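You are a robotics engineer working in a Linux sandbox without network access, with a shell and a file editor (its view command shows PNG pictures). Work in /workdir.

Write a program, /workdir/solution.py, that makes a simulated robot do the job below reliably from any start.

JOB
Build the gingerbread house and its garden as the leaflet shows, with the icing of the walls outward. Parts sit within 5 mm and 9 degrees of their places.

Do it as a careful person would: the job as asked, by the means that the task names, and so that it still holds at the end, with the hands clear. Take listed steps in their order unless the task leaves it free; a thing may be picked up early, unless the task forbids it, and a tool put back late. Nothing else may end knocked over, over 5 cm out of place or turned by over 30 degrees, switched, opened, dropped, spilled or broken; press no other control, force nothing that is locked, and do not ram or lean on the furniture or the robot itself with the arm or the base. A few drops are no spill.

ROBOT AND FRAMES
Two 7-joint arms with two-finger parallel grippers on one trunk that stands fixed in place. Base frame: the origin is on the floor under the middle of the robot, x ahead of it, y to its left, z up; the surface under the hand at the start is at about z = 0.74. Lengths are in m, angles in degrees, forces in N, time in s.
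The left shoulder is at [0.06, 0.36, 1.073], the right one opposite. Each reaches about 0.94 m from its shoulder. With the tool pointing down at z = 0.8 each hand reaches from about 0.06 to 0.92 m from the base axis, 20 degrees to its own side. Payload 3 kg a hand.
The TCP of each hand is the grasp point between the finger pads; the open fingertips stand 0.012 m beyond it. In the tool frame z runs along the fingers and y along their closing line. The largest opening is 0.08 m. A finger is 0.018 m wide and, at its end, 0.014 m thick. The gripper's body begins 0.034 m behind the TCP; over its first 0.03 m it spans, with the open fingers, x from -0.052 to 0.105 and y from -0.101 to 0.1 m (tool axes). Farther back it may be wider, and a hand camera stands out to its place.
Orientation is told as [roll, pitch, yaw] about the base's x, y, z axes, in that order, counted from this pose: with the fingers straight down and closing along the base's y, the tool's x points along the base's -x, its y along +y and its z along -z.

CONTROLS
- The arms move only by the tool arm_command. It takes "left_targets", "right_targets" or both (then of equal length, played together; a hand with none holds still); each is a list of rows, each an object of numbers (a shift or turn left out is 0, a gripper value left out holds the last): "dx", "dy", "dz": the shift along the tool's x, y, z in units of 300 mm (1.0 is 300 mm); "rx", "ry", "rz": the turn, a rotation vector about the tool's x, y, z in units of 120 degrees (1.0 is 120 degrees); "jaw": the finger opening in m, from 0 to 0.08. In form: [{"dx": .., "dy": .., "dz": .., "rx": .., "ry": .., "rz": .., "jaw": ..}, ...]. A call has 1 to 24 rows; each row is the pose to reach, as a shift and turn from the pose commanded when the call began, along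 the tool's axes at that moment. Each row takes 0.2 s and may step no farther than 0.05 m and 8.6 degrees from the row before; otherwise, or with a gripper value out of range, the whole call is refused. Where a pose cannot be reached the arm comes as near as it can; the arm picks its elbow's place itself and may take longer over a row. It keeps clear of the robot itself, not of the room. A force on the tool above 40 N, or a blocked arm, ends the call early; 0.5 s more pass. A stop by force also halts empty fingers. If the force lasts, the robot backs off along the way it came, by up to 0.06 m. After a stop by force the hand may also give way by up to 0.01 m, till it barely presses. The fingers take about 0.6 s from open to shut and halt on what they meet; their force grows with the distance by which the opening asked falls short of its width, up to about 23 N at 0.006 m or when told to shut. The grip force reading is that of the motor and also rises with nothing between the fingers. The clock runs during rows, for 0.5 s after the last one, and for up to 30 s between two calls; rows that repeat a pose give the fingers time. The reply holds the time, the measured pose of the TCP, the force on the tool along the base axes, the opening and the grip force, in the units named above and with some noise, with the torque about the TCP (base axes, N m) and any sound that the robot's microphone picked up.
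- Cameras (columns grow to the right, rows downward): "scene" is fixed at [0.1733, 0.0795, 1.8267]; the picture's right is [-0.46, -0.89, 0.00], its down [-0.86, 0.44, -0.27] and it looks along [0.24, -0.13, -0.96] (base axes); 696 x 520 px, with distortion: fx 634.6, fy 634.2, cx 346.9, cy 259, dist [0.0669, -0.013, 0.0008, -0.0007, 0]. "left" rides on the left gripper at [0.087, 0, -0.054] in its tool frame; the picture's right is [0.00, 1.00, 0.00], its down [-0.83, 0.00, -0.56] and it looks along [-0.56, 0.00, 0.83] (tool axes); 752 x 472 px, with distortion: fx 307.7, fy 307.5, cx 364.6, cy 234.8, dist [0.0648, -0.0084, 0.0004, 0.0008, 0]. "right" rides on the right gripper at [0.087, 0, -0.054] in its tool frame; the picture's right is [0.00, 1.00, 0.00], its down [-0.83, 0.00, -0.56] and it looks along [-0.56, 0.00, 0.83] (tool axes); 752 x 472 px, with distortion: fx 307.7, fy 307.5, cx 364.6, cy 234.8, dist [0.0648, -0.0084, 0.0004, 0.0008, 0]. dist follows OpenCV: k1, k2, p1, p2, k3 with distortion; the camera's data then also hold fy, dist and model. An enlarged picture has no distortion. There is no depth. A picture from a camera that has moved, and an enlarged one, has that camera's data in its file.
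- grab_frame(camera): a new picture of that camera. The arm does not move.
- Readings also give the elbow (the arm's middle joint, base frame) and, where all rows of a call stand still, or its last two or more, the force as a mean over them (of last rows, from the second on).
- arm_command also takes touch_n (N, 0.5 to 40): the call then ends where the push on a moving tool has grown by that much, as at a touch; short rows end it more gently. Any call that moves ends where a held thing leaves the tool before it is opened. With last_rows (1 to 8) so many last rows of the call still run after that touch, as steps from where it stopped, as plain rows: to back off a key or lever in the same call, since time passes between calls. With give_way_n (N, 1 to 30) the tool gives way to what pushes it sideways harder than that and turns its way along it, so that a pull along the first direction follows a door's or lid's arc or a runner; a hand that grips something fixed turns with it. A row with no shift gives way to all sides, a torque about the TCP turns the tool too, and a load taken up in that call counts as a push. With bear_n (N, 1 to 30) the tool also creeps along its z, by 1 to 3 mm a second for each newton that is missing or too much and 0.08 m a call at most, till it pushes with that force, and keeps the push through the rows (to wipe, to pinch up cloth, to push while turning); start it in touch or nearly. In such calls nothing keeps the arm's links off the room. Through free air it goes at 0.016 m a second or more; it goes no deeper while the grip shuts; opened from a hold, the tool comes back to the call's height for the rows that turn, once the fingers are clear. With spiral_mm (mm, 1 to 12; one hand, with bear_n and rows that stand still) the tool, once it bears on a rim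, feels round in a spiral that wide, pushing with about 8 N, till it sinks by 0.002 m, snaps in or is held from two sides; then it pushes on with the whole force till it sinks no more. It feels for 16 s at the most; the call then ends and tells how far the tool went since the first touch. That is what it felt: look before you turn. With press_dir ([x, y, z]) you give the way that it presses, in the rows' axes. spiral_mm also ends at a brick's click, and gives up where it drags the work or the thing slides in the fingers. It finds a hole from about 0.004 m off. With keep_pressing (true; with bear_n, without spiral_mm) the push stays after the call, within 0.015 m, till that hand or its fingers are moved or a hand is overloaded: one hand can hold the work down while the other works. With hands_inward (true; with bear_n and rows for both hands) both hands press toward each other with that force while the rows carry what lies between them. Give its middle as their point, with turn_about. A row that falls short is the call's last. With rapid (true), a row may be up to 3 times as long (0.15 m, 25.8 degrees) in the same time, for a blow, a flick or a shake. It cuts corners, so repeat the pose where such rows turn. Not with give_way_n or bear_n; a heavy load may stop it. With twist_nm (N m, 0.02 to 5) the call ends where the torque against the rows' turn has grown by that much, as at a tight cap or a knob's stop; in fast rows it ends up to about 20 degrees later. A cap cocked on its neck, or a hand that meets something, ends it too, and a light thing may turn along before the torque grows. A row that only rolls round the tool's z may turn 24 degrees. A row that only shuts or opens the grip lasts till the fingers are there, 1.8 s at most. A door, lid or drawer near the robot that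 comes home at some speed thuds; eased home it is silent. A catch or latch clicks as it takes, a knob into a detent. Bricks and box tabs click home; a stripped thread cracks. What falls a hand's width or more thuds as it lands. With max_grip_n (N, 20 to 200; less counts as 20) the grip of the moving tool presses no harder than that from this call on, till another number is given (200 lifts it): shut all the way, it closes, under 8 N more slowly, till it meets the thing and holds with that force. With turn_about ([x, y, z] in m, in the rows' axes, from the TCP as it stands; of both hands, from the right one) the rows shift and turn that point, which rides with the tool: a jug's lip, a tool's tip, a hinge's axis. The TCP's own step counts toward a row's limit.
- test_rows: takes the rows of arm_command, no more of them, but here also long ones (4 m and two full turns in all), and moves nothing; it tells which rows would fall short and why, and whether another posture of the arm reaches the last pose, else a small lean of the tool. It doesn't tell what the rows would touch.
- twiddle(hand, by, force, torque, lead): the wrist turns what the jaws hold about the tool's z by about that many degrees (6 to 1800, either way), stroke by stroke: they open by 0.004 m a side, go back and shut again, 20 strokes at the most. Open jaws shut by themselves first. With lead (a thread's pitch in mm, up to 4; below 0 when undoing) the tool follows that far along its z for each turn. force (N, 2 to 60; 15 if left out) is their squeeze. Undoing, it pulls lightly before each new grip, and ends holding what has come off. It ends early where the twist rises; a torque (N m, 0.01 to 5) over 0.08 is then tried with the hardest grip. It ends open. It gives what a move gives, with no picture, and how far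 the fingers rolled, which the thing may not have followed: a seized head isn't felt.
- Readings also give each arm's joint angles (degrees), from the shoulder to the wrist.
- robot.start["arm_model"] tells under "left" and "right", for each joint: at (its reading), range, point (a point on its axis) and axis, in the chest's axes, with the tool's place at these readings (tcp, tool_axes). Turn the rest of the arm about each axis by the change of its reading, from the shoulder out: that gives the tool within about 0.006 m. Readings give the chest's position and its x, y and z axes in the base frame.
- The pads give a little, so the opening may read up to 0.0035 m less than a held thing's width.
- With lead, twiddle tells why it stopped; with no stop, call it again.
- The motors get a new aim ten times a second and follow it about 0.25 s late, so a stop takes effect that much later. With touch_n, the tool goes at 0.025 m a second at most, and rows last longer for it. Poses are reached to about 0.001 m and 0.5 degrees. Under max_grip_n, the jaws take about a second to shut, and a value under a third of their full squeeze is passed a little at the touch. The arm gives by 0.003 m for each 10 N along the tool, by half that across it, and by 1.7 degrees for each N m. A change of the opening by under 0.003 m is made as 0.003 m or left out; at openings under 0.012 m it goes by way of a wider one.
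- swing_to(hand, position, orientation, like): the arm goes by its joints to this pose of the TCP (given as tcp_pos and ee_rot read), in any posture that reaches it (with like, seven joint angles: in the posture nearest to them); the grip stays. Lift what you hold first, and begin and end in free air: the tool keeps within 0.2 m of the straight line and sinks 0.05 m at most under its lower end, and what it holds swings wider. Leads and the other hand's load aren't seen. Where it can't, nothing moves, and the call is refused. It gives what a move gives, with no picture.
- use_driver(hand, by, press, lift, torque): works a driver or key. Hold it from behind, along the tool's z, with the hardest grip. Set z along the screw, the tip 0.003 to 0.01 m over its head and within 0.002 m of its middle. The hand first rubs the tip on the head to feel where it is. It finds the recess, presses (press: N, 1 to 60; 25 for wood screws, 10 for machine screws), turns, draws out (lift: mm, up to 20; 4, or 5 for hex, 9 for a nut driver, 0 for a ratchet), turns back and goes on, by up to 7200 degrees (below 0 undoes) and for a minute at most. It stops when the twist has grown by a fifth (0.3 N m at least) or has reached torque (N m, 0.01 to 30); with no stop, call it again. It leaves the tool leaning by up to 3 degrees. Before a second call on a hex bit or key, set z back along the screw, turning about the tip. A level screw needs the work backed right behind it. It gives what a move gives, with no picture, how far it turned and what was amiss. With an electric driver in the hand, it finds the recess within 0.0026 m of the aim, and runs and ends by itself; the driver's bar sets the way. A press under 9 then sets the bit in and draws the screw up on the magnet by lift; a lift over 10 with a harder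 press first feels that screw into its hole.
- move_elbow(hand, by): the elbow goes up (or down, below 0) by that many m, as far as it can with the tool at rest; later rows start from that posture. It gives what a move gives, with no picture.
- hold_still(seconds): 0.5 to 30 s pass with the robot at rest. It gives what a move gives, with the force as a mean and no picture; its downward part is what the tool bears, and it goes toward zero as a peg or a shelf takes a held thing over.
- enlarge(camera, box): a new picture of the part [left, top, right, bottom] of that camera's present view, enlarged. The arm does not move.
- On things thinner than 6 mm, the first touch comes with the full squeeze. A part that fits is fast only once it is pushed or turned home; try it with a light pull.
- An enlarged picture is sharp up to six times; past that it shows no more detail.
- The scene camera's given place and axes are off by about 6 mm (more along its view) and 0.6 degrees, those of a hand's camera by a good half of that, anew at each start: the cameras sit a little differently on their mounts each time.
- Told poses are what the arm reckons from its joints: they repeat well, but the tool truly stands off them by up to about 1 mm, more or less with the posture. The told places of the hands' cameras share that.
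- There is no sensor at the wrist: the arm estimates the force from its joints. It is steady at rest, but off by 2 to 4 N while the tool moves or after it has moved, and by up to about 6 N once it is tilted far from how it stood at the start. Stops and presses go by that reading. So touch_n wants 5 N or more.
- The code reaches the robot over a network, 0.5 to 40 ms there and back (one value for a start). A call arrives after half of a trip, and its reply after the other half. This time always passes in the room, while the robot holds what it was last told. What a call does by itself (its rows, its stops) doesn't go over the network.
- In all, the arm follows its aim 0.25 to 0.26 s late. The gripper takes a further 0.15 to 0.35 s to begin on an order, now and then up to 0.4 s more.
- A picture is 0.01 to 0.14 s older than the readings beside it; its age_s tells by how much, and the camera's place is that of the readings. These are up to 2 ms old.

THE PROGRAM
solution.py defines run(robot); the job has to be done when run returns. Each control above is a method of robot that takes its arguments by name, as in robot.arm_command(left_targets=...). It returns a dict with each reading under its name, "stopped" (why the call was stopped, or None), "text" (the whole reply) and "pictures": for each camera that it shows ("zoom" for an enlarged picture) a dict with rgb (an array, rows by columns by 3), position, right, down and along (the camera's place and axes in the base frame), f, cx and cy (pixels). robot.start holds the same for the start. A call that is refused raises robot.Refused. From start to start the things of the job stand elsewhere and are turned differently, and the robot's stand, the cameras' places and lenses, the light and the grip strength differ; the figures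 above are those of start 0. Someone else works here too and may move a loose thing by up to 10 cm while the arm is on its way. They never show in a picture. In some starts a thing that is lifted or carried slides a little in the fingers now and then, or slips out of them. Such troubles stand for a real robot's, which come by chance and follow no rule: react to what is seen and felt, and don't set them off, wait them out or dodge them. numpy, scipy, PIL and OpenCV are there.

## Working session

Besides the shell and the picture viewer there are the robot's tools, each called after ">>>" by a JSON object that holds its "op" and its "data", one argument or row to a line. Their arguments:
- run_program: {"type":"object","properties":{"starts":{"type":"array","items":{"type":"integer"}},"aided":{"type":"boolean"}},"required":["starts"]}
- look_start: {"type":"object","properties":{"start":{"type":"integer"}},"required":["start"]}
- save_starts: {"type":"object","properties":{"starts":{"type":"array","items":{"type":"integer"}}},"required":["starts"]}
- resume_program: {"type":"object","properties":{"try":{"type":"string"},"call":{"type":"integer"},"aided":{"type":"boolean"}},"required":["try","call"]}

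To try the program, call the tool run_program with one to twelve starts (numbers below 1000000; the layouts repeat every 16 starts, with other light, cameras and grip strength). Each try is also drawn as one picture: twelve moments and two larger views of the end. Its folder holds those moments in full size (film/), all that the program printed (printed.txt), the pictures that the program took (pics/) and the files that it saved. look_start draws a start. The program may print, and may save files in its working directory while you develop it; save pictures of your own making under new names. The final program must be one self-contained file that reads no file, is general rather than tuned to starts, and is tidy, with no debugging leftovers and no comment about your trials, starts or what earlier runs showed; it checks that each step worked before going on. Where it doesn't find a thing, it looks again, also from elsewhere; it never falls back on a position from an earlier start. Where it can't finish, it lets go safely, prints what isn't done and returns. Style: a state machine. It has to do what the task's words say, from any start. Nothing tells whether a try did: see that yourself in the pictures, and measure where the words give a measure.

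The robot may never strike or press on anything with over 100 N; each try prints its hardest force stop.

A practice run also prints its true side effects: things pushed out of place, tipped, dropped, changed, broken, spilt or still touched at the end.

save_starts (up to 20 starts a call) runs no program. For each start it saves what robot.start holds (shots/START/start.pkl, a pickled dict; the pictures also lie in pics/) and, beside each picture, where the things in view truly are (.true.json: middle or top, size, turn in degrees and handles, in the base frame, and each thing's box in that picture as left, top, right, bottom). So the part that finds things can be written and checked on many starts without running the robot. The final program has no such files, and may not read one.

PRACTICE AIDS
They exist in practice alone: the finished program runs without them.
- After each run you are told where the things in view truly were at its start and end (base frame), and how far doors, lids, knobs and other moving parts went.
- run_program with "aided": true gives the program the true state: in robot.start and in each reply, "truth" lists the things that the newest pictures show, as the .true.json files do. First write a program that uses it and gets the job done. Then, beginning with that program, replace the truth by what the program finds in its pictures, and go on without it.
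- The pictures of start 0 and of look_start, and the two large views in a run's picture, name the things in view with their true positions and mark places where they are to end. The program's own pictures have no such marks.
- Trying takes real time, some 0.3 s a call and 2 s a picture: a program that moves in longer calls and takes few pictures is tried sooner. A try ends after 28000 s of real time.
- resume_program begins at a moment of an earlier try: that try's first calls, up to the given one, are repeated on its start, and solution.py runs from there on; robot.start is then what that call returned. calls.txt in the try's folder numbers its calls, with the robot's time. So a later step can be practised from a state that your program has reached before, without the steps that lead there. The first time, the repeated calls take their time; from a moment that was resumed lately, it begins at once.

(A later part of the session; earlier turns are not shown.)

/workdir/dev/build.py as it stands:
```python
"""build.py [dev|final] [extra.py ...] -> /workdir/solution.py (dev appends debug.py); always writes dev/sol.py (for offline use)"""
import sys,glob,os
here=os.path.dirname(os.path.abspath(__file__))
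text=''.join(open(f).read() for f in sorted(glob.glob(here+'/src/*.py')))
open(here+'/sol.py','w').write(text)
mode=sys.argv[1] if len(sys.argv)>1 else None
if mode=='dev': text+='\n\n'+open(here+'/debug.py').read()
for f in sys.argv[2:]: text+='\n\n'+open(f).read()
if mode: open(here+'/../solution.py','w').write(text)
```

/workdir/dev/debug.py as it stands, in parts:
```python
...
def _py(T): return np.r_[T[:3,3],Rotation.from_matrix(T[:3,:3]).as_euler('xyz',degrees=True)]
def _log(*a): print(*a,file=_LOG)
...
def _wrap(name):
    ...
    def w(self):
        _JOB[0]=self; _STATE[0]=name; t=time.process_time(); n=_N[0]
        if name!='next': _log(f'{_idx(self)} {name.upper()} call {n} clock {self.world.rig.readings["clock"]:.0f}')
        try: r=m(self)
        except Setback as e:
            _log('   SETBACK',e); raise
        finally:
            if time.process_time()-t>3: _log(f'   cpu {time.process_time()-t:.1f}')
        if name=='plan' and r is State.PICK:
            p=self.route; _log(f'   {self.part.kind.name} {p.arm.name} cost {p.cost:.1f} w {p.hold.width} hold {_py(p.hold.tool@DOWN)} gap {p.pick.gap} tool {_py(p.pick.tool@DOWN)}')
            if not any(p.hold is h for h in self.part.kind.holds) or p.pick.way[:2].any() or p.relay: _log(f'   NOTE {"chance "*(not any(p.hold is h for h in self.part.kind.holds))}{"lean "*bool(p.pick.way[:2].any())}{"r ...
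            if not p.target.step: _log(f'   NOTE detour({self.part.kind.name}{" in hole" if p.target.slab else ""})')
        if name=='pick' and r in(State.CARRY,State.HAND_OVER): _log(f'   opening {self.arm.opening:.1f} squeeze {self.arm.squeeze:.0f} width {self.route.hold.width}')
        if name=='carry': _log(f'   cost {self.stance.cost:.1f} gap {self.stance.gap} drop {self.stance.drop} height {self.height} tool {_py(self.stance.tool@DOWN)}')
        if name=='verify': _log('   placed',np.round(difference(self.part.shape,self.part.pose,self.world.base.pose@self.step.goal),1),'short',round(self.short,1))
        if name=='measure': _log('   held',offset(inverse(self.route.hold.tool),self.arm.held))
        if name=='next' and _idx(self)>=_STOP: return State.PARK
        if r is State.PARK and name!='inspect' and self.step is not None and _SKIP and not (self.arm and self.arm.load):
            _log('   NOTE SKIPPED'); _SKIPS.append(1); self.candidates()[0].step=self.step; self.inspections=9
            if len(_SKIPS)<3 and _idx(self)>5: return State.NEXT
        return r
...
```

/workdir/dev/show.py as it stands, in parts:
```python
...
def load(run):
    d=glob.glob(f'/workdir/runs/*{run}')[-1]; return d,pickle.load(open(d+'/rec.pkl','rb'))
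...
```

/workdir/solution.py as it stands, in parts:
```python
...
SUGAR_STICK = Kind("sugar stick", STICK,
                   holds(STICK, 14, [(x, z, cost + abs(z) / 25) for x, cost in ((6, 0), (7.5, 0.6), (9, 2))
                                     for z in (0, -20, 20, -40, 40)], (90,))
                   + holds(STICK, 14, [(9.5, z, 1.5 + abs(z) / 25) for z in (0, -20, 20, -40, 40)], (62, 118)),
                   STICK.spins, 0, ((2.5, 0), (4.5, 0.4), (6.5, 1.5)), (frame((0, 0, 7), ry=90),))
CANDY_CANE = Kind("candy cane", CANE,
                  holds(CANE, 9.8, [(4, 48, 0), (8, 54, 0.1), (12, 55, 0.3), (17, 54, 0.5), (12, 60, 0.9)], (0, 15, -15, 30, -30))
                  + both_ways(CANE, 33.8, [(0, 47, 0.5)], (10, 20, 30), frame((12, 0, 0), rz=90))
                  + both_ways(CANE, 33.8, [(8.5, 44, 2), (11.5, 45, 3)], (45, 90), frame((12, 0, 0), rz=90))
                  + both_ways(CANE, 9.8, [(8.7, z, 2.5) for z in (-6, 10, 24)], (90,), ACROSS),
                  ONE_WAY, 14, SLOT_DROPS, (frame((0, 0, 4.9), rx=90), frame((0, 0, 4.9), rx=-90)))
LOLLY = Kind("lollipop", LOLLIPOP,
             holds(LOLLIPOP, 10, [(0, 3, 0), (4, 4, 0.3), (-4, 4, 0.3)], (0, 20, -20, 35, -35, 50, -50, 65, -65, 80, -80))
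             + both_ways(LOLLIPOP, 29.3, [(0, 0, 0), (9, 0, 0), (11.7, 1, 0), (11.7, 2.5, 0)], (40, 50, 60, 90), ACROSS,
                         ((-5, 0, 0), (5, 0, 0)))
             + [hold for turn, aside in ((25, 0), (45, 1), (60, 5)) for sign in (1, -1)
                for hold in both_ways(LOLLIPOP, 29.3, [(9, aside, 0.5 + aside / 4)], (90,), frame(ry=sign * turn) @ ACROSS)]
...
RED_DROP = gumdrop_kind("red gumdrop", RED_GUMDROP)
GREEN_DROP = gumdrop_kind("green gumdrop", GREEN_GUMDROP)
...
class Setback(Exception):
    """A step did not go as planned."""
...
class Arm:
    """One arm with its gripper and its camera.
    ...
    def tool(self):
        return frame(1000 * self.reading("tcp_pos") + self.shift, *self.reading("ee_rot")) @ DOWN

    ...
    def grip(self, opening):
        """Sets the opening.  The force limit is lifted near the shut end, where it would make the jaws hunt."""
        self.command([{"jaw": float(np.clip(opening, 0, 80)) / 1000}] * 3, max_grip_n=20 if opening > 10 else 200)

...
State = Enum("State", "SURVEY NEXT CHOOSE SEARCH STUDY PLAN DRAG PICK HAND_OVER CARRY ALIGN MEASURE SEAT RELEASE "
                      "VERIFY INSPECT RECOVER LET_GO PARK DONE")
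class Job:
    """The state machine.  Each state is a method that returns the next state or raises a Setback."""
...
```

```bash
cd /workdir && sed -n 75,213p dev/src/50_arm.py; cat dev/sum.py; cat dev/slips.py | head -40
```

```text
    pose[:3, :3] = Rotation.from_matrix(np.array(axes).T).as_matrix()
    return pose


class Rig:
    """The robot, its latest readings and its two arms."""

    def __init__(self, robot):
        self.robot, self.readings = robot, robot.start
        self.arms = [Arm(self, "left"), Arm(self, "right")]

    def call(self, control, **arguments):
        try:
            reply = getattr(self.robot, control)(**arguments)
        except self.robot.Refused as refusal:
            raise Setback(f"{control} was refused: {refusal}") from refusal
        if "left_tcp_pos" in reply:
            self.readings = reply
        return reply


class Arm:
    """One arm with its gripper and its camera.

    Its load is the part that it holds, at the pose held in the tool's frame.  Its mishaps are the poses
    of the tool at which something has gone wrong in the present step.
    """

    def __init__(self, rig, name):
        self.rig, self.name, self.side = rig, name, 1 if name == "left" else -1
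        start = rig.readings
        self.chain = Chain(start["arm_model"][name], told_pose(start["chest position"], start["chest axes"]))
        self.picture = start["pictures"][name]
        self.shift, self.gain = np.zeros(3), np.ones(3)
        self.load, self.held, self.pinched, self.mishaps = None, None, 0.0, []
        self.mount = inverse(self.tool) @ told_pose(self.picture["position"],
                                                    [self.picture[axis] for axis in ("right", "down", "along")])

    def reading(self, name):
        return np.array(self.rig.readings[f"{self.name}_{name}"], float)

    @property
    def tool(self):
        return frame(1000 * self.reading("tcp_pos") + self.shift, *self.reading("ee_rot")) @ DOWN

    @property
    def joints(self):
        return self.reading("joint angles")

    @property
    def opening(self):
        return 1000 * float(self.reading("grip_width"))

    @property
    def squeeze(self):
        return float(self.reading("gripper_force"))

    @property
    def other(self):
        return self.rig.arms[self.side > 0]

    def command(self, rows, **options):
        return self.rig.call("arm_command", **{f"{self.name}_targets": rows}, **options)["stopped"]

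    def grip(self, opening):
        """Sets the opening.  The force limit is lifted near the shut end, where it would make the jaws hunt."""
        self.command([{"jaw": float(np.clip(opening, 0, 80)) / 1000}] * 3, max_grip_n=20 if opening > 10 else 200)

    def pinch(self, width):
        """Closes on a thing of this width just firmly enough to carry it, since the parts are soft or brittle."""
        self.grip(width - (3.7 if width > 12 else 2.45))
        if self.squeeze < (6.5 if 12 > width and self.opening > width - 0.8 else 3.5):
            self.grip(width - 6.7)
        self.pinched = self.opening

    def gripping(self):
        """Whether something is still between the fingers.  A grip that has gone slack is tightened first."""
        if self.squeeze < 2.5 and self.opening > self.pinched - 2.5:
            self.grip(self.opening - 5)
        return self.squeeze > 1.5 and self.opening > self.pinched - 2.5

    def stands_at(self, goal):
        miss = offset(self.tool, goal)
        return norm(miss[:3]) < 5 and norm(miss[3:]) < 3

    def rows(self, goal, pace, lead=None):
        """The rows of a straight move to the goal; with a lead, the first row goes to that pose."""
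        first, last = np.zeros(6) if lead is None else offset(self.tool, lead), offset(self.tool, goal)
        count = int(np.ceil(max(norm((last - first)[:3]) / pace, norm((last - first)[3:]) / 6, 1)))
        steps = np.linspace(first, last, count + 1)[lead is None:] / (300, 300, 300, 120, 120, 120)
        return [dict(zip(("dx", "dy", "dz", "rx", "ry", "rz"), step.tolist())) for step in steps]

    def glide(self, goal, pace=20.0, touch=None, lead=None):
        """Moves straight to the goal, by pace in each row.  Returns whether nothing stopped it."""
        for _ in range(8):
            rows = self.rows(goal, pace, lead)
            if self.command(rows[:24], **({"touch_n": touch} if touch else {})):
                return False
            if len(rows) <= 24:
                break
            lead = None
        return True

    def move(self, goal, pace=20.0, touch=None):
        """Like glide, where the way should be free."""
        if not (self.glide(goal, pace, touch) and self.stands_at(goal)):
            raise Setback(f"the {self.name} hand was held up")

    def swing(self, joints):
        """Swings to a posture.  Returns whether the robot knew a way there."""
        goal = self.chain.forward(joints[None])[0][0]
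        turn = Rotation.from_matrix((goal @ DOWN)[:3, :3]).as_euler("xyz", degrees=True)
        try:
            reply = self.rig.call("swing_to", hand=self.name, position=((goal[:3, 3] - self.shift) / 1000).tolist(),
                                  orientation=turn.tolist(), like=joints.tolist())
        except Setback:
            return False
        if reply["stopped"]:
            raise Setback(f"the {self.name} arm was stopped: {reply['stopped']}")
        return True

    def camera(self, tool):
        """The camera as it would stand with the tool at a pose."""
        return Camera(self.picture, tool @ self.mount,
                      hand_bodies(tool, self.opening) + hand_bodies(self.other.tool, self.other.opening))

    def look(self, point=None, radius=None):
        """Takes a picture; with a point, an enlarged one that shows the given radius round it."""
        self.rig.call("hold_still", seconds=0.5)
        camera, picture = self.camera(self.tool), None
        if point is not None:
            half = max(radius * camera.focus[0] / norm(point - camera.origin), camera.size[1] / 8)
            half = half * camera.size / camera.size[1]
            if half[1] < camera.size[1] / 2.6:
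                middle = np.clip(camera.project(point)[0], half, camera.size - half)
                window = np.r_[middle - half, middle + half].astype(int).tolist()
                picture = self.rig.call("enlarge", camera=self.name, box=window)["pictures"]["zoom"]
        picture = picture or self.rig.call("grab_frame", camera=self.name)["pictures"][self.name]
        return View(picture, camera.pose, camera.hands, self.gain)
"""sum.py RUNGLOB : one line per step, with what went wrong"""
import sys,glob,re
verbose='-v' in sys.argv
for d in sorted(glob.glob('/workdir/runs/'+sys.argv[1]+'*')):
    print('==',d.split('/')[-1]); line='';cur=None;bad=False;state=''
    def flush():
        if line and (bad or verbose): print(line)
    for l in open(d+'/log.txt'):
        l=l.rstrip(); m=re.match(r'(-?\d+) ([A-Z_]+) call (\d+)',l)
        if m:
            state=m[2]
            if m[1]!=cur: flush(); cur=m[1]; line=f'{cur}@{m[3]}:'; bad=False
            if state in('SEARCH','LET_GO','DRAG','MEASURE'): line+=f' {state}@{m[3]}'; bad=bad or state!='MEASURE' or cur not in('11','12','13')
        elif l.startswith('END') or l.startswith('Traceback') or not l.startswith(' '): flush(); line=''; print(l)
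        elif 'SETBACK' in l: line+=f' [{state[:4]}: {l.strip()[8:110].replace("the part ","")}]'; bad=True
        elif 'REFUSED' in l: line+=f' REF{l.split()[1]}'; bad=True
        elif 'SOUND' in l: line+=' '+l.strip()[:90]; bad=True
        elif 'STOP' in l: line+=f' stop({state[:2]}{l.split()[1]}{"" if "as much as was asked" in l else " "+" ".join(l.split()[2:])[:90]})'; bad=bad or state!='SEAT' or "as much as was asked" not in l
        elif m:=re.search(r'(left|right) cost ([\d.]+) w ([\d.]+)',l): line+=f' {m[1][0]}{m[2]}'; bad=bad or float(m[2])>9
        elif m:=re.search(r'cost ([\d.]+) gap ([\d.]+) drop ([\d.]+) height ([\d.]+)',l): line+=f' c{m[1]}/g{m[2]}/d{m[3]}'*verbose
        elif m:=re.search(r'#(\d+) (approach|refine|fit_part) .* q=([\d.]+)',l):
            if float(m[3])<0.5: line+=f' #{m[1]}{m[2][:4]}={m[3]}'; bad=bad or cur!='-1'
        elif 'placed' in l: line+=' '+re.sub(r'\s+',' ',l[9:]).replace(' short ','s')
        elif l.startswith('   held'): line+=re.sub(r'\s+',' ',l[8:])
        elif 'cpu' in l and float(l.split()[-1])>25 and cur!='-1': line+=' cpu'+l.split()[-1]; bad=True
        elif 'NOTE' in l: line+=' '+l.strip()[5:]; bad=True
    flush()
import glob,re,sys
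tot=0
for d in sorted(glob.glob('/workdir/runs/0*_start*')):
    try: L=open(d+'/log.txt').read().split('\n')
    except: continue
    if int(d.split('/')[-1][:3])<int(sys.argv[1]): continue
    picks=sum(' PICK ' in l for l in L)
    if picks<8: continue
    tot+=1; ev=[]; pick=0; st=''; clock=0
    for i,l in enumerate(L):
        m=re.match(r'(-?\d+) ([A-Z_]+) call (\d+) clock (\d+)',l)
        if m:
            step,st,clock=m[1],m[2],int(m[4])
            if st=='CARRY' and prev=='PICK': pick=clock
            prev=st
        if ('STOP' in l and 'left the tool' in l) or 'slipped out' in l:
            nxt=next((int(m[4]) for k in L[i:] if (m:=re.match(r'(-?\d+) ([A-Z_]+) call (\d+) clock (\d+)',k))),0)
            skipped=any('SKIPPED' in k for k in L[i:next((j for j in range(i,len(L)) if re.match(rf'{int(step)+1} ',L[j])),len(L))])
            e=f'{step}:{st[:4]}+{nxt-pick}{"!" if skipped else ""}'
            if not ev or ev[-1].split(':')[0]!=step or 'STOP' in l: ev.append(e)
    print(d.split('/')[-1][:3],d.split('start')[-1],picks,*ev,end=' | ')
print(tot)
```

```bash
cd /workdir && python dev/slips.py 37; cat > dev/x_drop.py <<'E'

_RND=np.random.default_rng(); _DROP=[None]; _COUNT=[0]; _P=0.27
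def _let_fall(arm):
    w=arm.opening; _log('   NOTE DROPPED',arm.load.kind.name,_py(arm.tool@arm.held)[:3].round()); _COUNT[0]+=1; _DROP[0]=None
    arm.grip(w+5); arm.grip(max(w-3,0.5)); raise Setback('dropped on purpose')
_swing=Arm.swing
def _dswing(self,joints):
    if self.load and _DROP[0] is not None:
        f=_DROP[0]
        if f>0 and not _swing(self,self.joints+f*(joints-self.joints)): return False
        _let_fall(self)
    return _swing(self,joints)
Arm.swing=_dswing
_pick=Job.pick
def _dpick(self):
    r=_pick(self); _DROP[0]=None
    if r is State.CARRY and self.setbacks<1 and _RND.random()<_P*(1.6 if self.part.kind in (LOLLY,CANDY_CANE,SUGAR_STICK) else 0.6 if self.part.kind in (RED_DROP,GREEN_DROP) else 1):
        u=_RND.random()
        if u<0.15: _let_fall(self.arm)
        _DROP[0]=0 if u<0.3 else _RND.uniform(0.1,1)
    return r
Job.pick=_dpick
E
sed -i 's/if len(_SKIPS)<3 and _idx(self)>5: return State.NEXT/if len(_SKIPS)<4 and _idx(self)>5: return State.NEXT/' dev/debug.py; python dev/build.py dev dev/x_drop.py && tail -5 solution.py
```

```text
040 80 12 | 040 82 13 | 040 85 13 | 040 87 12 | 041 101 22 | 041 102 20 1:PICK+52 7:CARR+8 7:PICK+54 | 041 103 46 11:CARR+11! 14:CARR+4! | 041 104 21 | 041 107 25 | 041 89 22 | 041 90 20 10:CARR+4 | 041 92 26 18:ALIG+18! | 041 93 21 13:CARR+3! | 041 96 20 | 041 97 28 17:CARR+4 | 041 99 22 | 16
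        u=_RND.random()
        if u<0.15: _let_fall(self.arm)
        _DROP[0]=0 if u<0.3 else _RND.uniform(0.1,1)
    return r
Job.pick=_dpick
```

>>> {"op": "run_program", "data": {
  "starts": [32,33,34,35,36,37,38,39,40,41,42,43],
  "aided": true
}}

```text
start 32: the program ran to its end; ended at 1974 s after 1129 calls; force stops 0; side effects: none; picture: runs/043_start32/film.png
truly, at the start (base frame, m): iced house base middle [0.47, -0.006, 0.75], turned -88.0 degrees; back gable middle [0.596, 0.32, 0.798], turned -90.0 degrees; front gable middle [0.54, 0.237, 0.798], turned -90.0 degrees; side wall middle [0.486, 0.332, 0.781], turned -90.0 degrees; side wall middle [0.485, 0.226, 0.781], turned -90.0 degrees; lower tree half middle [0.431, 0.333, 0.783], turned -90.0 degrees; gingerbread fence middle [0.376, 0.333, 0.767], turned -90.0 degrees; lower tree half middle [0.43, 0.227, 0.783], turned -90.0 degrees; gingerbread fence middle [0.375, 0.227, 0.767], turned -90.0 degrees; upper tree half middle [0.595, 0.208, 0.782], turned -90.0 degrees; roof panel middle [0.567, -0.263, 0.769], turned -90.0 degrees; candy cane middle [0.429, -0.248, 0.782], turned -90.0 degrees; upper tree half middle [0.541, 0.349, 0.782], turned -90.0 degrees; roof panel middle [0.599, -0.389, 0.769], turned 169.0 degrees; candy cane middle [0.429, -0.384, 0.782], turned -90.0 degrees; sugar stick middle [0.47, -0.175, 0.747], turned 4.0 degrees
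truly, at the end (base frame, m): iced house base middle [0.47, -0.006, 0.75], turned -88.0 degrees; back gable middle [0.546, -0.002, 0.8], turned 92.0 degrees; front gable middle [0.454, -0.006, 0.8], turned -88.0 degrees; side wall middle [0.502, -0.046, 0.783], turned -178.0 degrees; lower tree half middle [0.519, -0.112, 0.785], turned 92.0 degrees; gingerbread fence middle [0.376, 0.089, 0.769], turned -88.0 degrees; lower tree half middle [0.509, 0.105, 0.785], turned -88.0 degrees; gingerbread fence middle [0.384, -0.107, 0.769], turned -88.0 degrees; upper tree half middle [0.509, 0.105, 0.798], turned -179.0 degrees; roof panel middle [0.501, -0.041, 0.844], turned 92.0 degrees; candy cane middle [0.421, -0.084, 0.784], turned -88.0 degrees; upper tree half middle [0.518, -0.112, 0.798], turned -178.0 degrees; roof panel middle [0.498, 0.033, 0.844], turned -88.0 degrees; candy cane middle [0.415, 0.068, 0.784], turned 92.0 degrees; sugar stick middle [0.501, -0.004, 0.861], turned 2.0 degrees; red gumdrop middle [0.417, 0.013, 0.764], turned 0.0 degrees

start 33: the program ran to its end; ended at 2955 s after 1792 calls; force stops 0; side effects: house base broken; picture: runs/043_start33/film.png
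truly, at the start (base frame, m): iced house base middle [0.439, 0.036, 0.75], turned -96.0 degrees; back gable middle [0.555, 0.367, 0.798], turned -90.0 degrees; front gable middle [0.5, 0.283, 0.798], turned -90.0 degrees; side wall middle [0.445, 0.378, 0.781], turned -90.0 degrees; side wall middle [0.445, 0.272, 0.781], turned -90.0 degrees; lower tree half middle [0.39, 0.378, 0.783], turned -90.0 degrees; gingerbread fence middle [0.335, 0.378, 0.767], turned -90.0 degrees; lower tree half middle [0.39, 0.272, 0.783], turned -90.0 degrees; gingerbread fence middle [0.335, 0.272, 0.767], turned -90.0 degrees; upper tree half middle [0.555, 0.255, 0.782], turned -90.0 degrees; roof panel middle [0.52, -0.216, 0.769], turned -110.0 degrees; candy cane middle [0.37, -0.204, 0.782], turned -92.0 degrees; upper tree half middle [0.5, 0.395, 0.782], turned -90.0 degrees; roof panel middle [0.505, -0.327, 0.769], turned -92.0 degrees; candy cane middle [0.367, -0.34, 0.782], turned -91.0 degrees; sugar stick middle [0.417, -0.272, 0.765], turned -92.0 degrees
truly, at the end (base frame, m): iced house base middle [0.439, 0.036, 0.749], turned -96.0 degrees; back gable middle [0.514, 0.029, 0.799], turned 84.0 degrees; front gable middle [0.424, 0.038, 0.799], turned -96.0 degrees; lower tree half middle [0.494, 0.139, 0.785], turned 84.0 degrees; gingerbread fence middle [0.34, -0.052, 0.768], turned -96.0 degrees; lower tree half middle [0.472, -0.076, 0.784], turned -96.0 degrees; gingerbread fence middle [0.36, 0.143, 0.768], turned 84.0 degrees; upper tree half middle [0.473, -0.076, 0.796], turned 174.0 degrees; roof panel middle [0.486, 0.069, 0.843], turned -96.0 degrees; candy cane middle [0.397, 0.117, 0.783], turned 73.0 degrees; upper tree half middle [0.494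, 0.139, 0.797], turned -6.0 degrees; roof panel middle [0.481, -0.005, 0.842], turned -96.0 degrees; candy cane middle [0.369, -0.368, 0.753], turned -153.0 degrees; sugar stick middle [0.482, 0.032, 0.86], turned -6.0 degrees; red gumdrop middle [0.39, 0.062, 0.763], turned -37.0 degrees; green gumdrop middle [0.352, 0.066, 0.763], turned 30.0 degrees

start 34: the program ran to its end; ended at 2208 s after 1259 calls; force stops 0; side effects: none; picture: runs/043_start34/film.png
truly, at the start (base frame, m): iced house base middle [0.565, -0.07, 0.75], turned -90.0 degrees; back gable middle [0.667, 0.257, 0.798], turned -92.0 degrees; front gable middle [0.609, 0.175, 0.798], turned -92.0 degrees; side wall middle [0.557, 0.271, 0.781], turned -92.0 degrees; side wall middle [0.554, 0.166, 0.781], turned -92.0 degrees; lower tree half middle [0.502, 0.273, 0.783], turned -92.0 degrees; gingerbread fence middle [0.447, 0.275, 0.767], turned -92.0 degrees; lower tree half middle [0.499, 0.167, 0.783], turned -92.0 degrees; gingerbread fence middle [0.444, 0.169, 0.767], turned -92.0 degrees; upper tree half middle [0.663, 0.145, 0.782], turned -92.0 degrees; roof panel middle [0.61, -0.32, 0.769], turned -91.0 degrees; candy cane middle [0.472, -0.303, 0.782], turned -91.0 degrees; upper tree half middle [0.612, 0.287, 0.782], turned -92.0 degrees; roof panel middle [0.608, -0.424, 0.769], turned -91.0 degrees; candy cane middle [0.469, -0.439, 0.782], turned -91.0 degrees; sugar stick middle [0.519, -0.37, 0.765], turned -91.0 degrees
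truly, at the end (base frame, m): iced house base middle [0.565, -0.07, 0.75], turned -90.0 degrees; back gable middle [0.642, -0.07, 0.8], turned 90.0 degrees; front gable middle [0.549, -0.07, 0.8], turned -90.0 degrees; side wall middle [0.595, -0.111, 0.783], turned 1.0 degrees; side wall middle [0.595, -0.029, 0.783], turned -180.0 degrees; lower tree half middle [0.609, -0.178, 0.785], turned -90.0 degrees; gingerbread fence middle [0.475, 0.028, 0.769], turned -90.0 degrees; lower tree half middle [0.609, 0.038, 0.785], turned 90.0 degrees; gingerbread fence middle [0.475, -0.168, 0.769], turned -90.0 degrees; upper tree half middle [0.609, -0.178, 0.798], turned -180.0 degrees; roof panel middle [0.595, -0.033, 0.844], turned 90.0 degrees; candy cane middle [0.513, -0.145, 0.784], turned -90.0 degrees; upper tree half middle [0.61, 0.038, 0.798], turned -180.0 degrees; roof panel middle [0.595, -0.107, 0.844], turned -90.0 degrees; candy cane middle [0.513, 0.006, 0.784], turned 90.0 degrees; sugar stick middle [0.595, -0.07, 0.861], turned 180.0 degrees

start 35: the program ran to its end; ended at 524 s after 308 calls; force stops 0; side effects: none; picture: runs/043_start35/film.png
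truly, at the start (base frame, m): iced house base middle [0.483, -0.002, 0.75], turned -90.0 degrees; back gable middle [0.555, 0.317, 0.798], turned -90.0 degrees; front gable middle [0.5, 0.233, 0.798], turned -90.0 degrees; side wall middle [0.445, 0.328, 0.781], turned -90.0 degrees; side wall middle [0.445, 0.222, 0.781], turned -90.0 degrees; lower tree half middle [0.39, 0.328, 0.783], turned -90.0 degrees; gingerbread fence middle [0.335, 0.328, 0.767], turned -90.0 degrees; lower tree half middle [0.39, 0.222, 0.783], turned -90.0 degrees; gingerbread fence middle [0.335, 0.222, 0.767], turned -90.0 degrees; upper tree half middle [0.555, 0.205, 0.782], turned -90.0 degrees; roof panel middle [0.529, -0.273, 0.769], turned -92.0 degrees; candy cane middle [0.392, -0.255, 0.782], turned -92.0 degrees; upper tree half middle [0.5, 0.345, 0.782], turned -90.0 degrees; roof panel middle [0.565, -0.396, 0.769], turned -95.0 degrees; candy cane middle [0.388, -0.39, 0.782], turned -91.0 degrees; sugar stick middle [0.438, -0.322, 0.765], turned -92.0 degrees
truly, at the end (base frame, m): iced house base middle [0.483, -0.002, 0.75], turned -90.0 degrees; back gable middle [0.559, -0.001, 0.8], turned 90.0 degrees; front gable middle [0.466, -0.002, 0.8], turned -89.0 degrees; side wall middle [0.513, 0.04, 0.783], turned -179.0 degrees; lower tree half middle [0.39, 0.328, 0.783], turned -90.0 degrees; gingerbread fence middle [0.335, 0.328, 0.767], turned -90.0 degrees; lower tree half middle [0.39, 0.222, 0.783], turned -90.0 degrees; gingerbread fence middle [0.335, 0.222, 0.767], turned -90.0 degrees; upper tree half middle [0.555, 0.205, 0.782], turned -90.0 degrees; roof panel middle [0.506, -0.166, 0.753], turned 85.0 degrees; candy cane middle [0.392,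 -0.255, 0.782], turned -92.0 degrees; upper tree half middle [0.5, 0.345, 0.782], turned -90.0 degrees; roof panel middle [0.512, 0.035, 0.844], turned -89.0 degrees; candy cane middle [0.388, -0.39, 0.782], turned -91.0 degrees; sugar stick middle [0.438, -0.322, 0.765], turned -92.0 degrees; red gumdrop middle [0.302, -0.142, 0.75], turned 62.0 degrees

start 36: the program ran to its end; ended at 2480 s after 1408 calls; force stops 0; side effects: none; picture: runs/043_start36/film.png
truly, at the start (base frame, m): iced house base middle [0.487, 0.037, 0.75], turned -94.0 degrees; back gable middle [0.555, 0.367, 0.798], turned -90.0 degrees; front gable middle [0.5, 0.283, 0.798], turned -90.0 degrees; side wall middle [0.445, 0.378, 0.781], turned -90.0 degrees; side wall middle [0.445, 0.272, 0.781], turned -90.0 degrees; lower tree half middle [0.39, 0.378, 0.783], turned -90.0 degrees; gingerbread fence middle [0.335, 0.378, 0.767], turned -90.0 degrees; lower tree half middle [0.39, 0.272, 0.783], turned -90.0 degrees; gingerbread fence middle [0.335, 0.272, 0.767], turned -90.0 degrees; upper tree half middle [0.555, 0.255, 0.782], turned -90.0 degrees; roof panel middle [0.517, -0.213, 0.769], turned -90.0 degrees; candy cane middle [0.379, -0.199, 0.782], turned -90.0 degrees; upper tree half middle [0.5, 0.395, 0.782], turned -90.0 degrees; roof panel middle [0.581, -0.334, 0.769], turned 12.0 degrees; candy cane middle [0.379, -0.335, 0.782], turned -90.0 degrees; sugar stick middle [0.427, -0.265, 0.765], turned -90.0 degrees
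truly, at the end (base frame, m): iced house base middle [0.487, 0.037, 0.75], turned -94.0 degrees; back gable middle [0.563, 0.031, 0.8], turned 86.0 degrees; front gable middle [0.472, 0.038, 0.8], turned -94.0 degrees; side wall middle [0.514, -0.007, 0.783], turned -5.0 degrees; lower tree half middle [0.539, 0.141, 0.785], turned -95.0 degrees; gingerbread fence middle [0.39, -0.055, 0.769], turned -94.0 degrees; lower tree half middle [0.523, -0.074, 0.785], turned -94.0 degrees; gingerbread fence middle [0.404, 0.141, 0.769], turned -94.0 degrees; upper tree half middle [0.539, 0.141, 0.798], turned -5.0 degrees; roof panel middle [0.514, -0.002, 0.844], turned -94.0 degrees; candy cane middle [0.535, -0.325, 0.763], turned -1.0 degrees; upper tree half middle [0.523, -0.074, 0.798], turned -5.0 degrees; roof panel middle [0.52, 0.071, 0.844], turned 86.0 degrees; candy cane middle [0.441, 0.116, 0.784], turned 86.0 degrees; sugar stick middle [0.517, 0.035, 0.861], turned 176.0 degrees; red gumdrop middle [0.396, 0.022, 0.764], turned -40.0 degrees

start 37: the program ran to its end; ended at 1341 s after 608 calls; force stops 0; side effects: none; picture: runs/043_start37/film.png
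truly, at the start (base frame, m): iced house base middle [0.42, 0.025, 0.75], turned 178.0 degrees; back gable middle [0.552, 0.348, 0.798], turned -97.0 degrees; front gable middle [0.487, 0.272, 0.798], turned -97.0 degrees; side wall middle [0.445, 0.373, 0.781], turned -97.0 degrees; side wall middle [0.431, 0.268, 0.781], turned -97.0 degrees; lower tree half middle [0.39, 0.38, 0.783], turned -97.0 degrees; gingerbread fence middle [0.336, 0.388, 0.767], turned -97.0 degrees; lower tree half middle [0.376, 0.275, 0.783], turned -97.0 degrees; gingerbread fence middle [0.322, 0.282, 0.767], turned -97.0 degrees; upper tree half middle [0.538, 0.237, 0.782], turned -97.0 degrees; roof panel middle [0.535, -0.164, 0.769], turned -85.0 degrees; candy cane middle [0.379, -0.199, 0.782], turned -90.0 degrees; upper tree half middle [0.501, 0.383, 0.782], turned -97.0 degrees; roof panel middle [0.54, -0.317, 0.769], turned 28.0 degrees; candy cane middle [0.379, -0.335, 0.782], turned -90.0 degrees; sugar stick middle [0.316, -0.112, 0.747], turned -31.0 degrees
truly, at the end (base frame, m): iced house base middle [0.42, 0.026, 0.75], turned 178.0 degrees; back gable middle [0.417, -0.05, 0.8], turned -2.0 degrees; front gable middle [0.42, 0.042, 0.8], turned 178.0 degrees; side wall middle [0.377, -0.002, 0.783], turned -92.0 degrees; side wall middle [0.318, 0.094, 0.764], turned 178.0 degrees; lower tree half middle [0.39, 0.38, 0.783], turned -97.0 degrees; gingerbread fence middle [0.335, 0.388, 0.767], turned -97.0 degrees; lower tree half middle [0.376, 0.275, 0.783], turned -97.0 degrees; gingerbread fence middle [0.322, 0.282, 0.767], turned -97.0 degrees; upper tree half middle [0.538, 0.237, 0.782], turned -97.0 degrees; roof panel middle [0.535, -0.164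, 0.769], turned -85.0 degrees; candy cane middle [0.379, -0.199, 0.782], turned -90.0 degrees; upper tree half middle [0.501, 0.383, 0.782], turned -97.0 degrees; roof panel middle [0.54, -0.317, 0.769], turned 28.0 degrees; candy cane middle [0.379, -0.335, 0.782], turned -90.0 degrees; sugar stick middle [0.321, -0.265, 0.765], turned 91.0 degrees

start 38: the program ran to its end; ended at 1990 s after 1179 calls; force stops 0; side effects: none; picture: runs/043_start38/film.png
truly, at the start (base frame, m): iced house base middle [0.584, -0.016, 0.75], turned -91.0 degrees; back gable middle [0.654, 0.319, 0.798], turned -88.0 degrees; front gable middle [0.602, 0.233, 0.798], turned -88.0 degrees; side wall middle [0.544, 0.326, 0.781], turned -88.0 degrees; side wall middle [0.548, 0.22, 0.781], turned -88.0 degrees; lower tree half middle [0.489, 0.324, 0.783], turned -88.0 degrees; gingerbread fence middle [0.434, 0.322, 0.767], turned -88.0 degrees; lower tree half middle [0.493, 0.218, 0.783], turned -88.0 degrees; gingerbread fence middle [0.438, 0.216, 0.767], turned -88.0 degrees; upper tree half middle [0.658, 0.207, 0.782], turned -88.0 degrees; roof panel middle [0.616, -0.272, 0.769], turned -89.0 degrees; candy cane middle [0.477, -0.259, 0.782], turned -89.0 degrees; upper tree half middle [0.598, 0.345, 0.782], turned -88.0 degrees; roof panel middle [0.663, -0.387, 0.769], turned 150.0 degrees; candy cane middle [0.479, -0.395, 0.782], turned -89.0 degrees; sugar stick middle [0.526, -0.325, 0.765], turned -89.0 degrees
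truly, at the end (base frame, m): iced house base middle [0.584, -0.016, 0.75], turned -91.0 degrees; back gable middle [0.659, -0.018, 0.8], turned 88.0 degrees; front gable middle [0.567, -0.015, 0.8], turned -91.0 degrees; side wall middle [0.614, 0.025, 0.783], turned 179.0 degrees; side wall middle [0.613, -0.059, 0.783], turned -1.0 degrees; lower tree half middle [0.63, 0.091, 0.785], turned 89.0 degrees; gingerbread fence middle [0.496, 0.083, 0.769], turned -91.0 degrees; lower tree half middle [0.626, -0.125, 0.785], turned -91.0 degrees; gingerbread fence middle [0.492, -0.113, 0.769], turned -91.0 degrees; upper tree half middle [0.626, -0.125, 0.798], turned 179.0 degrees; roof panel middle [0.614, 0.02, 0.844], turned -91.0 degrees; candy cane middle [0.531, -0.091, 0.784], turned -90.0 degrees; upper tree half middle [0.629, 0.092, 0.798], turned 179.0 degrees; roof panel middle [0.613, -0.053, 0.844], turned 88.0 degrees; candy cane middle [0.533, 0.06, 0.784], turned 89.0 degrees; sugar stick middle [0.615, -0.017, 0.861], turned -2.0 degrees

start 39: the program ran to its end; ended at 2393 s after 1233 calls; force stops 0; side effects: none; picture: runs/043_start39/film.png
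truly, at the start (base frame, m): iced house base middle [0.471, -0.118, 0.75], turned -89.0 degrees; back gable middle [0.55, 0.206, 0.798], turned -94.0 degrees; front gable middle [0.488, 0.126, 0.798], turned -94.0 degrees; side wall middle [0.441, 0.225, 0.781], turned -94.0 degrees; side wall middle [0.433, 0.119, 0.781], turned -94.0 degrees; lower tree half middle [0.386, 0.229, 0.783], turned -94.0 degrees; gingerbread fence middle [0.331, 0.234, 0.767], turned -94.0 degrees; lower tree half middle [0.378, 0.124, 0.783], turned -94.0 degrees; gingerbread fence middle [0.323, 0.128, 0.767], turned -94.0 degrees; upper tree half middle [0.541, 0.094, 0.782], turned -94.0 degrees; roof panel middle [0.514, -0.376, 0.769], turned -92.0 degrees; candy cane middle [0.376, -0.357, 0.782], turned -92.0 degrees; upper tree half middle [0.497, 0.238, 0.782], turned -94.0 degrees; roof panel middle [0.586, -0.504, 0.768], turned -116.0 degrees; candy cane middle [0.372, -0.493, 0.782], turned -92.0 degrees; sugar stick middle [0.422, -0.425, 0.765], turned -92.0 degrees
truly, at the end (base frame, m): iced house base middle [0.471, -0.118, 0.75], turned -89.0 degrees; back gable middle [0.546, -0.118, 0.8], turned 91.0 degrees; front gable middle [0.454, -0.118, 0.8], turned -89.0 degrees; side wall middle [0.5, -0.076, 0.783], turned -179.0 degrees; side wall middle [0.5, -0.16, 0.783], turned 1.0 degrees; lower tree half middle [0.513, -0.009, 0.785], turned 91.0 degrees; gingerbread fence middle [0.38, -0.021, 0.769], turned -91.0 degrees; lower tree half middle [0.514, -0.226, 0.785], turned -89.0 degrees; gingerbread fence middle [0.382, -0.217, 0.769], turned -89.0 degrees; upper tree half middle [0.513, -0.226, 0.798], turned -179.0 degrees; roof panel middle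 [0.499, -0.155, 0.844], turned -89.0 degrees; candy cane middle [0.376, -0.357, 0.782], turned -93.0 degrees; upper tree half middle [0.512, -0.01, 0.798], turned -179.0 degrees; roof panel middle [0.499, -0.081, 0.844], turned -89.0 degrees; candy cane middle [0.45, 0.012, 0.764], turned 145.0 degrees; sugar stick middle [0.497, -0.118, 0.861], turned 1.0 degrees

start 40: the program ran to its end; ended at 362 s after 167 calls; force stops 0; side effects: none; picture: runs/043_start40/film.png
truly, at the start (base frame, m): iced house base middle [0.577, 0.043, 0.75], turned 18.0 degrees; back gable middle [0.698, 0.363, 0.798], turned -90.0 degrees; front gable middle [0.642, 0.279, 0.798], turned -90.0 degrees; side wall middle [0.588, 0.375, 0.781], turned -90.0 degrees; side wall middle [0.587, 0.269, 0.781], turned -90.0 degrees; lower tree half middle [0.533, 0.375, 0.783], turned -90.0 degrees; gingerbread fence middle [0.478, 0.375, 0.767], turned -90.0 degrees; lower tree half middle [0.532, 0.269, 0.783], turned -90.0 degrees; gingerbread fence middle [0.477, 0.269, 0.767], turned -90.0 degrees; upper tree half middle [0.697, 0.251, 0.782], turned -90.0 degrees; roof panel middle [0.669, -0.215, 0.769], turned -90.0 degrees; candy cane middle [0.531, -0.201, 0.782], turned -90.0 degrees; upper tree half middle [0.643, 0.391, 0.782], turned -90.0 degrees; roof panel middle [0.676, -0.335, 0.769], turned 25.0 degrees; candy cane middle [0.531, -0.337, 0.782], turned -90.0 degrees; sugar stick middle [0.596, -0.131, 0.747], turned -1.0 degrees
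truly, at the end (base frame, m): iced house base middle [0.577, 0.043, 0.75], turned 18.0 degrees; back gable middle [0.701, 0.363, 0.798], turned -90.0 degrees; front gable middle [0.676, 0.267, 0.799], turned -85.0 degrees; side wall middle [0.588, 0.375, 0.781], turned -90.0 degrees; side wall middle [0.587, 0.269, 0.781], turned -90.0 degrees; lower tree half middle [0.533, 0.375, 0.783], turned -90.0 degrees; gingerbread fence middle [0.478, 0.375, 0.767], turned -90.0 degrees; lower tree half middle [0.532, 0.269, 0.783], turned -90.0 degrees; gingerbread fence middle [0.477, 0.269, 0.767], turned -90.0 degrees; upper tree half middle [0.699, 0.251, 0.782], turned -90.0 degrees; roof panel middle [0.669, -0.215, 0.769], turned -90.0 degrees; candy cane middle [0.531, -0.201, 0.782], turned -90.0 degrees; upper tree half middle [0.643, 0.391, 0.782], turned -90.0 degrees; roof panel middle [0.676, -0.335, 0.769], turned 25.0 degrees; candy cane middle [0.531, -0.337, 0.782], turned -90.0 degrees; sugar stick middle [0.596, -0.131, 0.747], turned -1.0 degrees

start 41: the program ran to its end; ended at 755 s after 309 calls; force stops 0; side effects: none; picture: runs/043_start41/film.png
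truly, at the start (base frame, m): iced house base middle [0.425, -0.02, 0.75], turned 14.0 degrees; back gable middle [0.546, 0.319, 0.798], turned -89.0 degrees; front gable middle [0.493, 0.233, 0.798], turned -89.0 degrees; side wall middle [0.435, 0.327, 0.781], turned -89.0 degrees; side wall middle [0.438, 0.221, 0.781], turned -89.0 degrees; lower tree half middle [0.38, 0.325, 0.783], turned -89.0 degrees; gingerbread fence middle [0.325, 0.324, 0.767], turned -89.0 degrees; lower tree half middle [0.383, 0.219, 0.783], turned -89.0 degrees; gingerbread fence middle [0.328, 0.218, 0.767], turned -89.0 degrees; upper tree half middle [0.548, 0.207, 0.782], turned -89.0 degrees; roof panel middle [0.51, -0.274, 0.769], turned -92.0 degrees; candy cane middle [0.373, -0.255, 0.782], turned -92.0 degrees; upper tree half middle [0.49, 0.345, 0.782], turned -89.0 degrees; roof panel middle [0.527, -0.395, 0.769], turned 14.0 degrees; candy cane middle [0.369, -0.391, 0.782], turned -92.0 degrees; sugar stick middle [0.419, -0.323, 0.765], turned -92.0 degrees
truly, at the end (base frame, m): iced house base middle [0.425, -0.02, 0.75], turned 14.0 degrees; back gable middle [0.408, 0.054, 0.8], turned -166.0 degrees; front gable middle [0.429, -0.035, 0.8], turned 14.0 degrees; side wall middle [0.397, 0.118, 0.755], turned -77.0 degrees; side wall middle [0.459, 0.018, 0.783], turned 104.0 degrees; lower tree half middle [0.38, 0.325, 0.783], turned -89.0 degrees; gingerbread fence middle [0.325, 0.324, 0.767], turned -89.0 degrees; lower tree half middle [0.383, 0.22, 0.783], turned -89.0 degrees; gingerbread fence middle [0.328, 0.218, 0.767], turned -89.0 degrees; upper tree half middle [0.548, 0.207, 0.782], turned -89.0 degrees; roof panel middle [0.51, -0.274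, 0.769], turned -92.0 degrees; candy cane middle [0.373, -0.255, 0.782], turned -92.0 degrees; upper tree half middle [0.49, 0.345, 0.782], turned -89.0 degrees; roof panel middle [0.527, -0.395, 0.769], turned 14.0 degrees; candy cane middle [0.369, -0.391, 0.782], turned -92.0 degrees; sugar stick middle [0.419, -0.323, 0.765], turned -92.0 degrees

start 42: the program ran to its end; ended at 752 s after 383 calls; force stops 0; side effects: none; picture: runs/043_start42/film.png
truly, at the start (base frame, m): iced house base middle [0.515, 0.03, 0.75], turned -90.0 degrees; back gable middle [0.605, 0.367, 0.798], turned -90.0 degrees; front gable middle [0.55, 0.283, 0.798], turned -90.0 degrees; side wall middle [0.495, 0.378, 0.781], turned -90.0 degrees; side wall middle [0.495, 0.272, 0.781], turned -90.0 degrees; lower tree half middle [0.44, 0.378, 0.783], turned -90.0 degrees; gingerbread fence middle [0.385, 0.378, 0.767], turned -90.0 degrees; lower tree half middle [0.44, 0.272, 0.783], turned -90.0 degrees; gingerbread fence middle [0.385, 0.272, 0.767], turned -90.0 degrees; upper tree half middle [0.605, 0.255, 0.782], turned -90.0 degrees; roof panel middle [0.567, -0.213, 0.769], turned -90.0 degrees; candy cane middle [0.429, -0.198, 0.782], turned -90.0 degrees; upper tree half middle [0.55, 0.395, 0.782], turned -90.0 degrees; roof panel middle [0.585, -0.322, 0.769], turned -123.0 degrees; candy cane middle [0.429, -0.334, 0.782], turned -90.0 degrees; sugar stick middle [0.477, -0.265, 0.765], turned -90.0 degrees
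truly, at the end (base frame, m): iced house base middle [0.515, 0.03, 0.75], turned -90.0 degrees; back gable middle [0.703, 0.344, 0.752], turned 157.0 degrees; front gable middle [0.499, 0.031, 0.8], turned -90.0 degrees; side wall middle [0.495, 0.378, 0.781], turned -90.0 degrees; side wall middle [0.495, 0.272, 0.781], turned -90.0 degrees; lower tree half middle [0.44, 0.378, 0.783], turned -90.0 degrees; gingerbread fence middle [0.385, 0.378, 0.767], turned -90.0 degrees; lower tree half middle [0.44, 0.272, 0.783], turned -90.0 degrees; gingerbread fence middle [0.385, 0.272, 0.767], turned -90.0 degrees; upper tree half middle [0.605, 0.255, 0.782], turned -90.0 degrees; roof panel middle [0.567, -0.213, 0.769], turned -90.0 degrees; candy cane middle [0.429, -0.198, 0.782], turned -90.0 degrees; upper tree half middle [0.55, 0.395, 0.782], turned -90.0 degrees; roof panel middle [0.585, -0.322, 0.769], turned -123.0 degrees; candy cane middle [0.429, -0.334, 0.782], turned -90.0 degrees; sugar stick middle [0.477, -0.265, 0.765], turned -90.0 degrees

start 43: the program ran to its end; ended at 2409 s after 1424 calls; force stops 0; side effects: none; picture: runs/043_start43/film.png
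truly, at the start (base frame, m): iced house base middle [0.567, -0.053, 0.75], turned 91.0 degrees; back gable middle [0.655, 0.267, 0.798], turned -90.0 degrees; front gable middle [0.6, 0.183, 0.798], turned -90.0 degrees; side wall middle [0.545, 0.278, 0.781], turned -90.0 degrees; side wall middle [0.545, 0.172, 0.781], turned -90.0 degrees; lower tree half middle [0.49, 0.278, 0.783], turned -90.0 degrees; gingerbread fence middle [0.435, 0.278, 0.767], turned -90.0 degrees; lower tree half middle [0.49, 0.172, 0.783], turned -90.0 degrees; gingerbread fence middle [0.435, 0.172, 0.767], turned -90.0 degrees; upper tree half middle [0.655, 0.155, 0.782], turned -90.0 degrees; roof panel middle [0.625, -0.291, 0.769], turned 144.0 degrees; candy cane middle [0.476, -0.306, 0.782], turned -92.0 degrees; upper tree half middle [0.6, 0.295, 0.782], turned -90.0 degrees; roof panel middle [0.611, -0.428, 0.769], turned -91.0 degrees; candy cane middle [0.473, -0.442, 0.782], turned -91.0 degrees; sugar stick middle [0.522, -0.374, 0.765], turned -91.0 degrees
truly, at the end (base frame, m): iced house base middle [0.567, -0.053, 0.75], turned 91.0 degrees; back gable middle [0.491, -0.054, 0.8], turned -89.0 degrees; front gable middle [0.583, -0.053, 0.8], turned 91.0 degrees; side wall middle [0.537, -0.095, 0.783], turned 1.0 degrees; lower tree half middle [0.525, -0.161, 0.785], turned -89.0 degrees; gingerbread fence middle [0.659, -0.149, 0.769], turned 91.0 degrees; upper tree half middle [0.521, 0.054, 0.798], turned 3.0 degrees; roof panel middle [0.536, -0.017, 0.844], turned -89.0 degrees; candy cane middle [0.621, -0.128, 0.784], turned -89.0 degrees; upper tree half middle [0.526, -0.161, 0.798], turned -179.0 degrees; roof panel middle [0.538, -0.09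, 0.844], turned -89.0 degrees; candy cane middle [0.617, -0.317, 0.763], turned -1.0 degrees; sugar stick middle [0.537, -0.053, 0.861], turned -179.0 degrees; red gumdrop middle [0.656, -0.03, 0.764], turned 21.0 degrees; red gumdrop middle [0.62, -0.073, 0.764], turned -19.0 degrees; green gumdrop middle [0.657, -0.072, 0.764], turned -124.0 degrees
```

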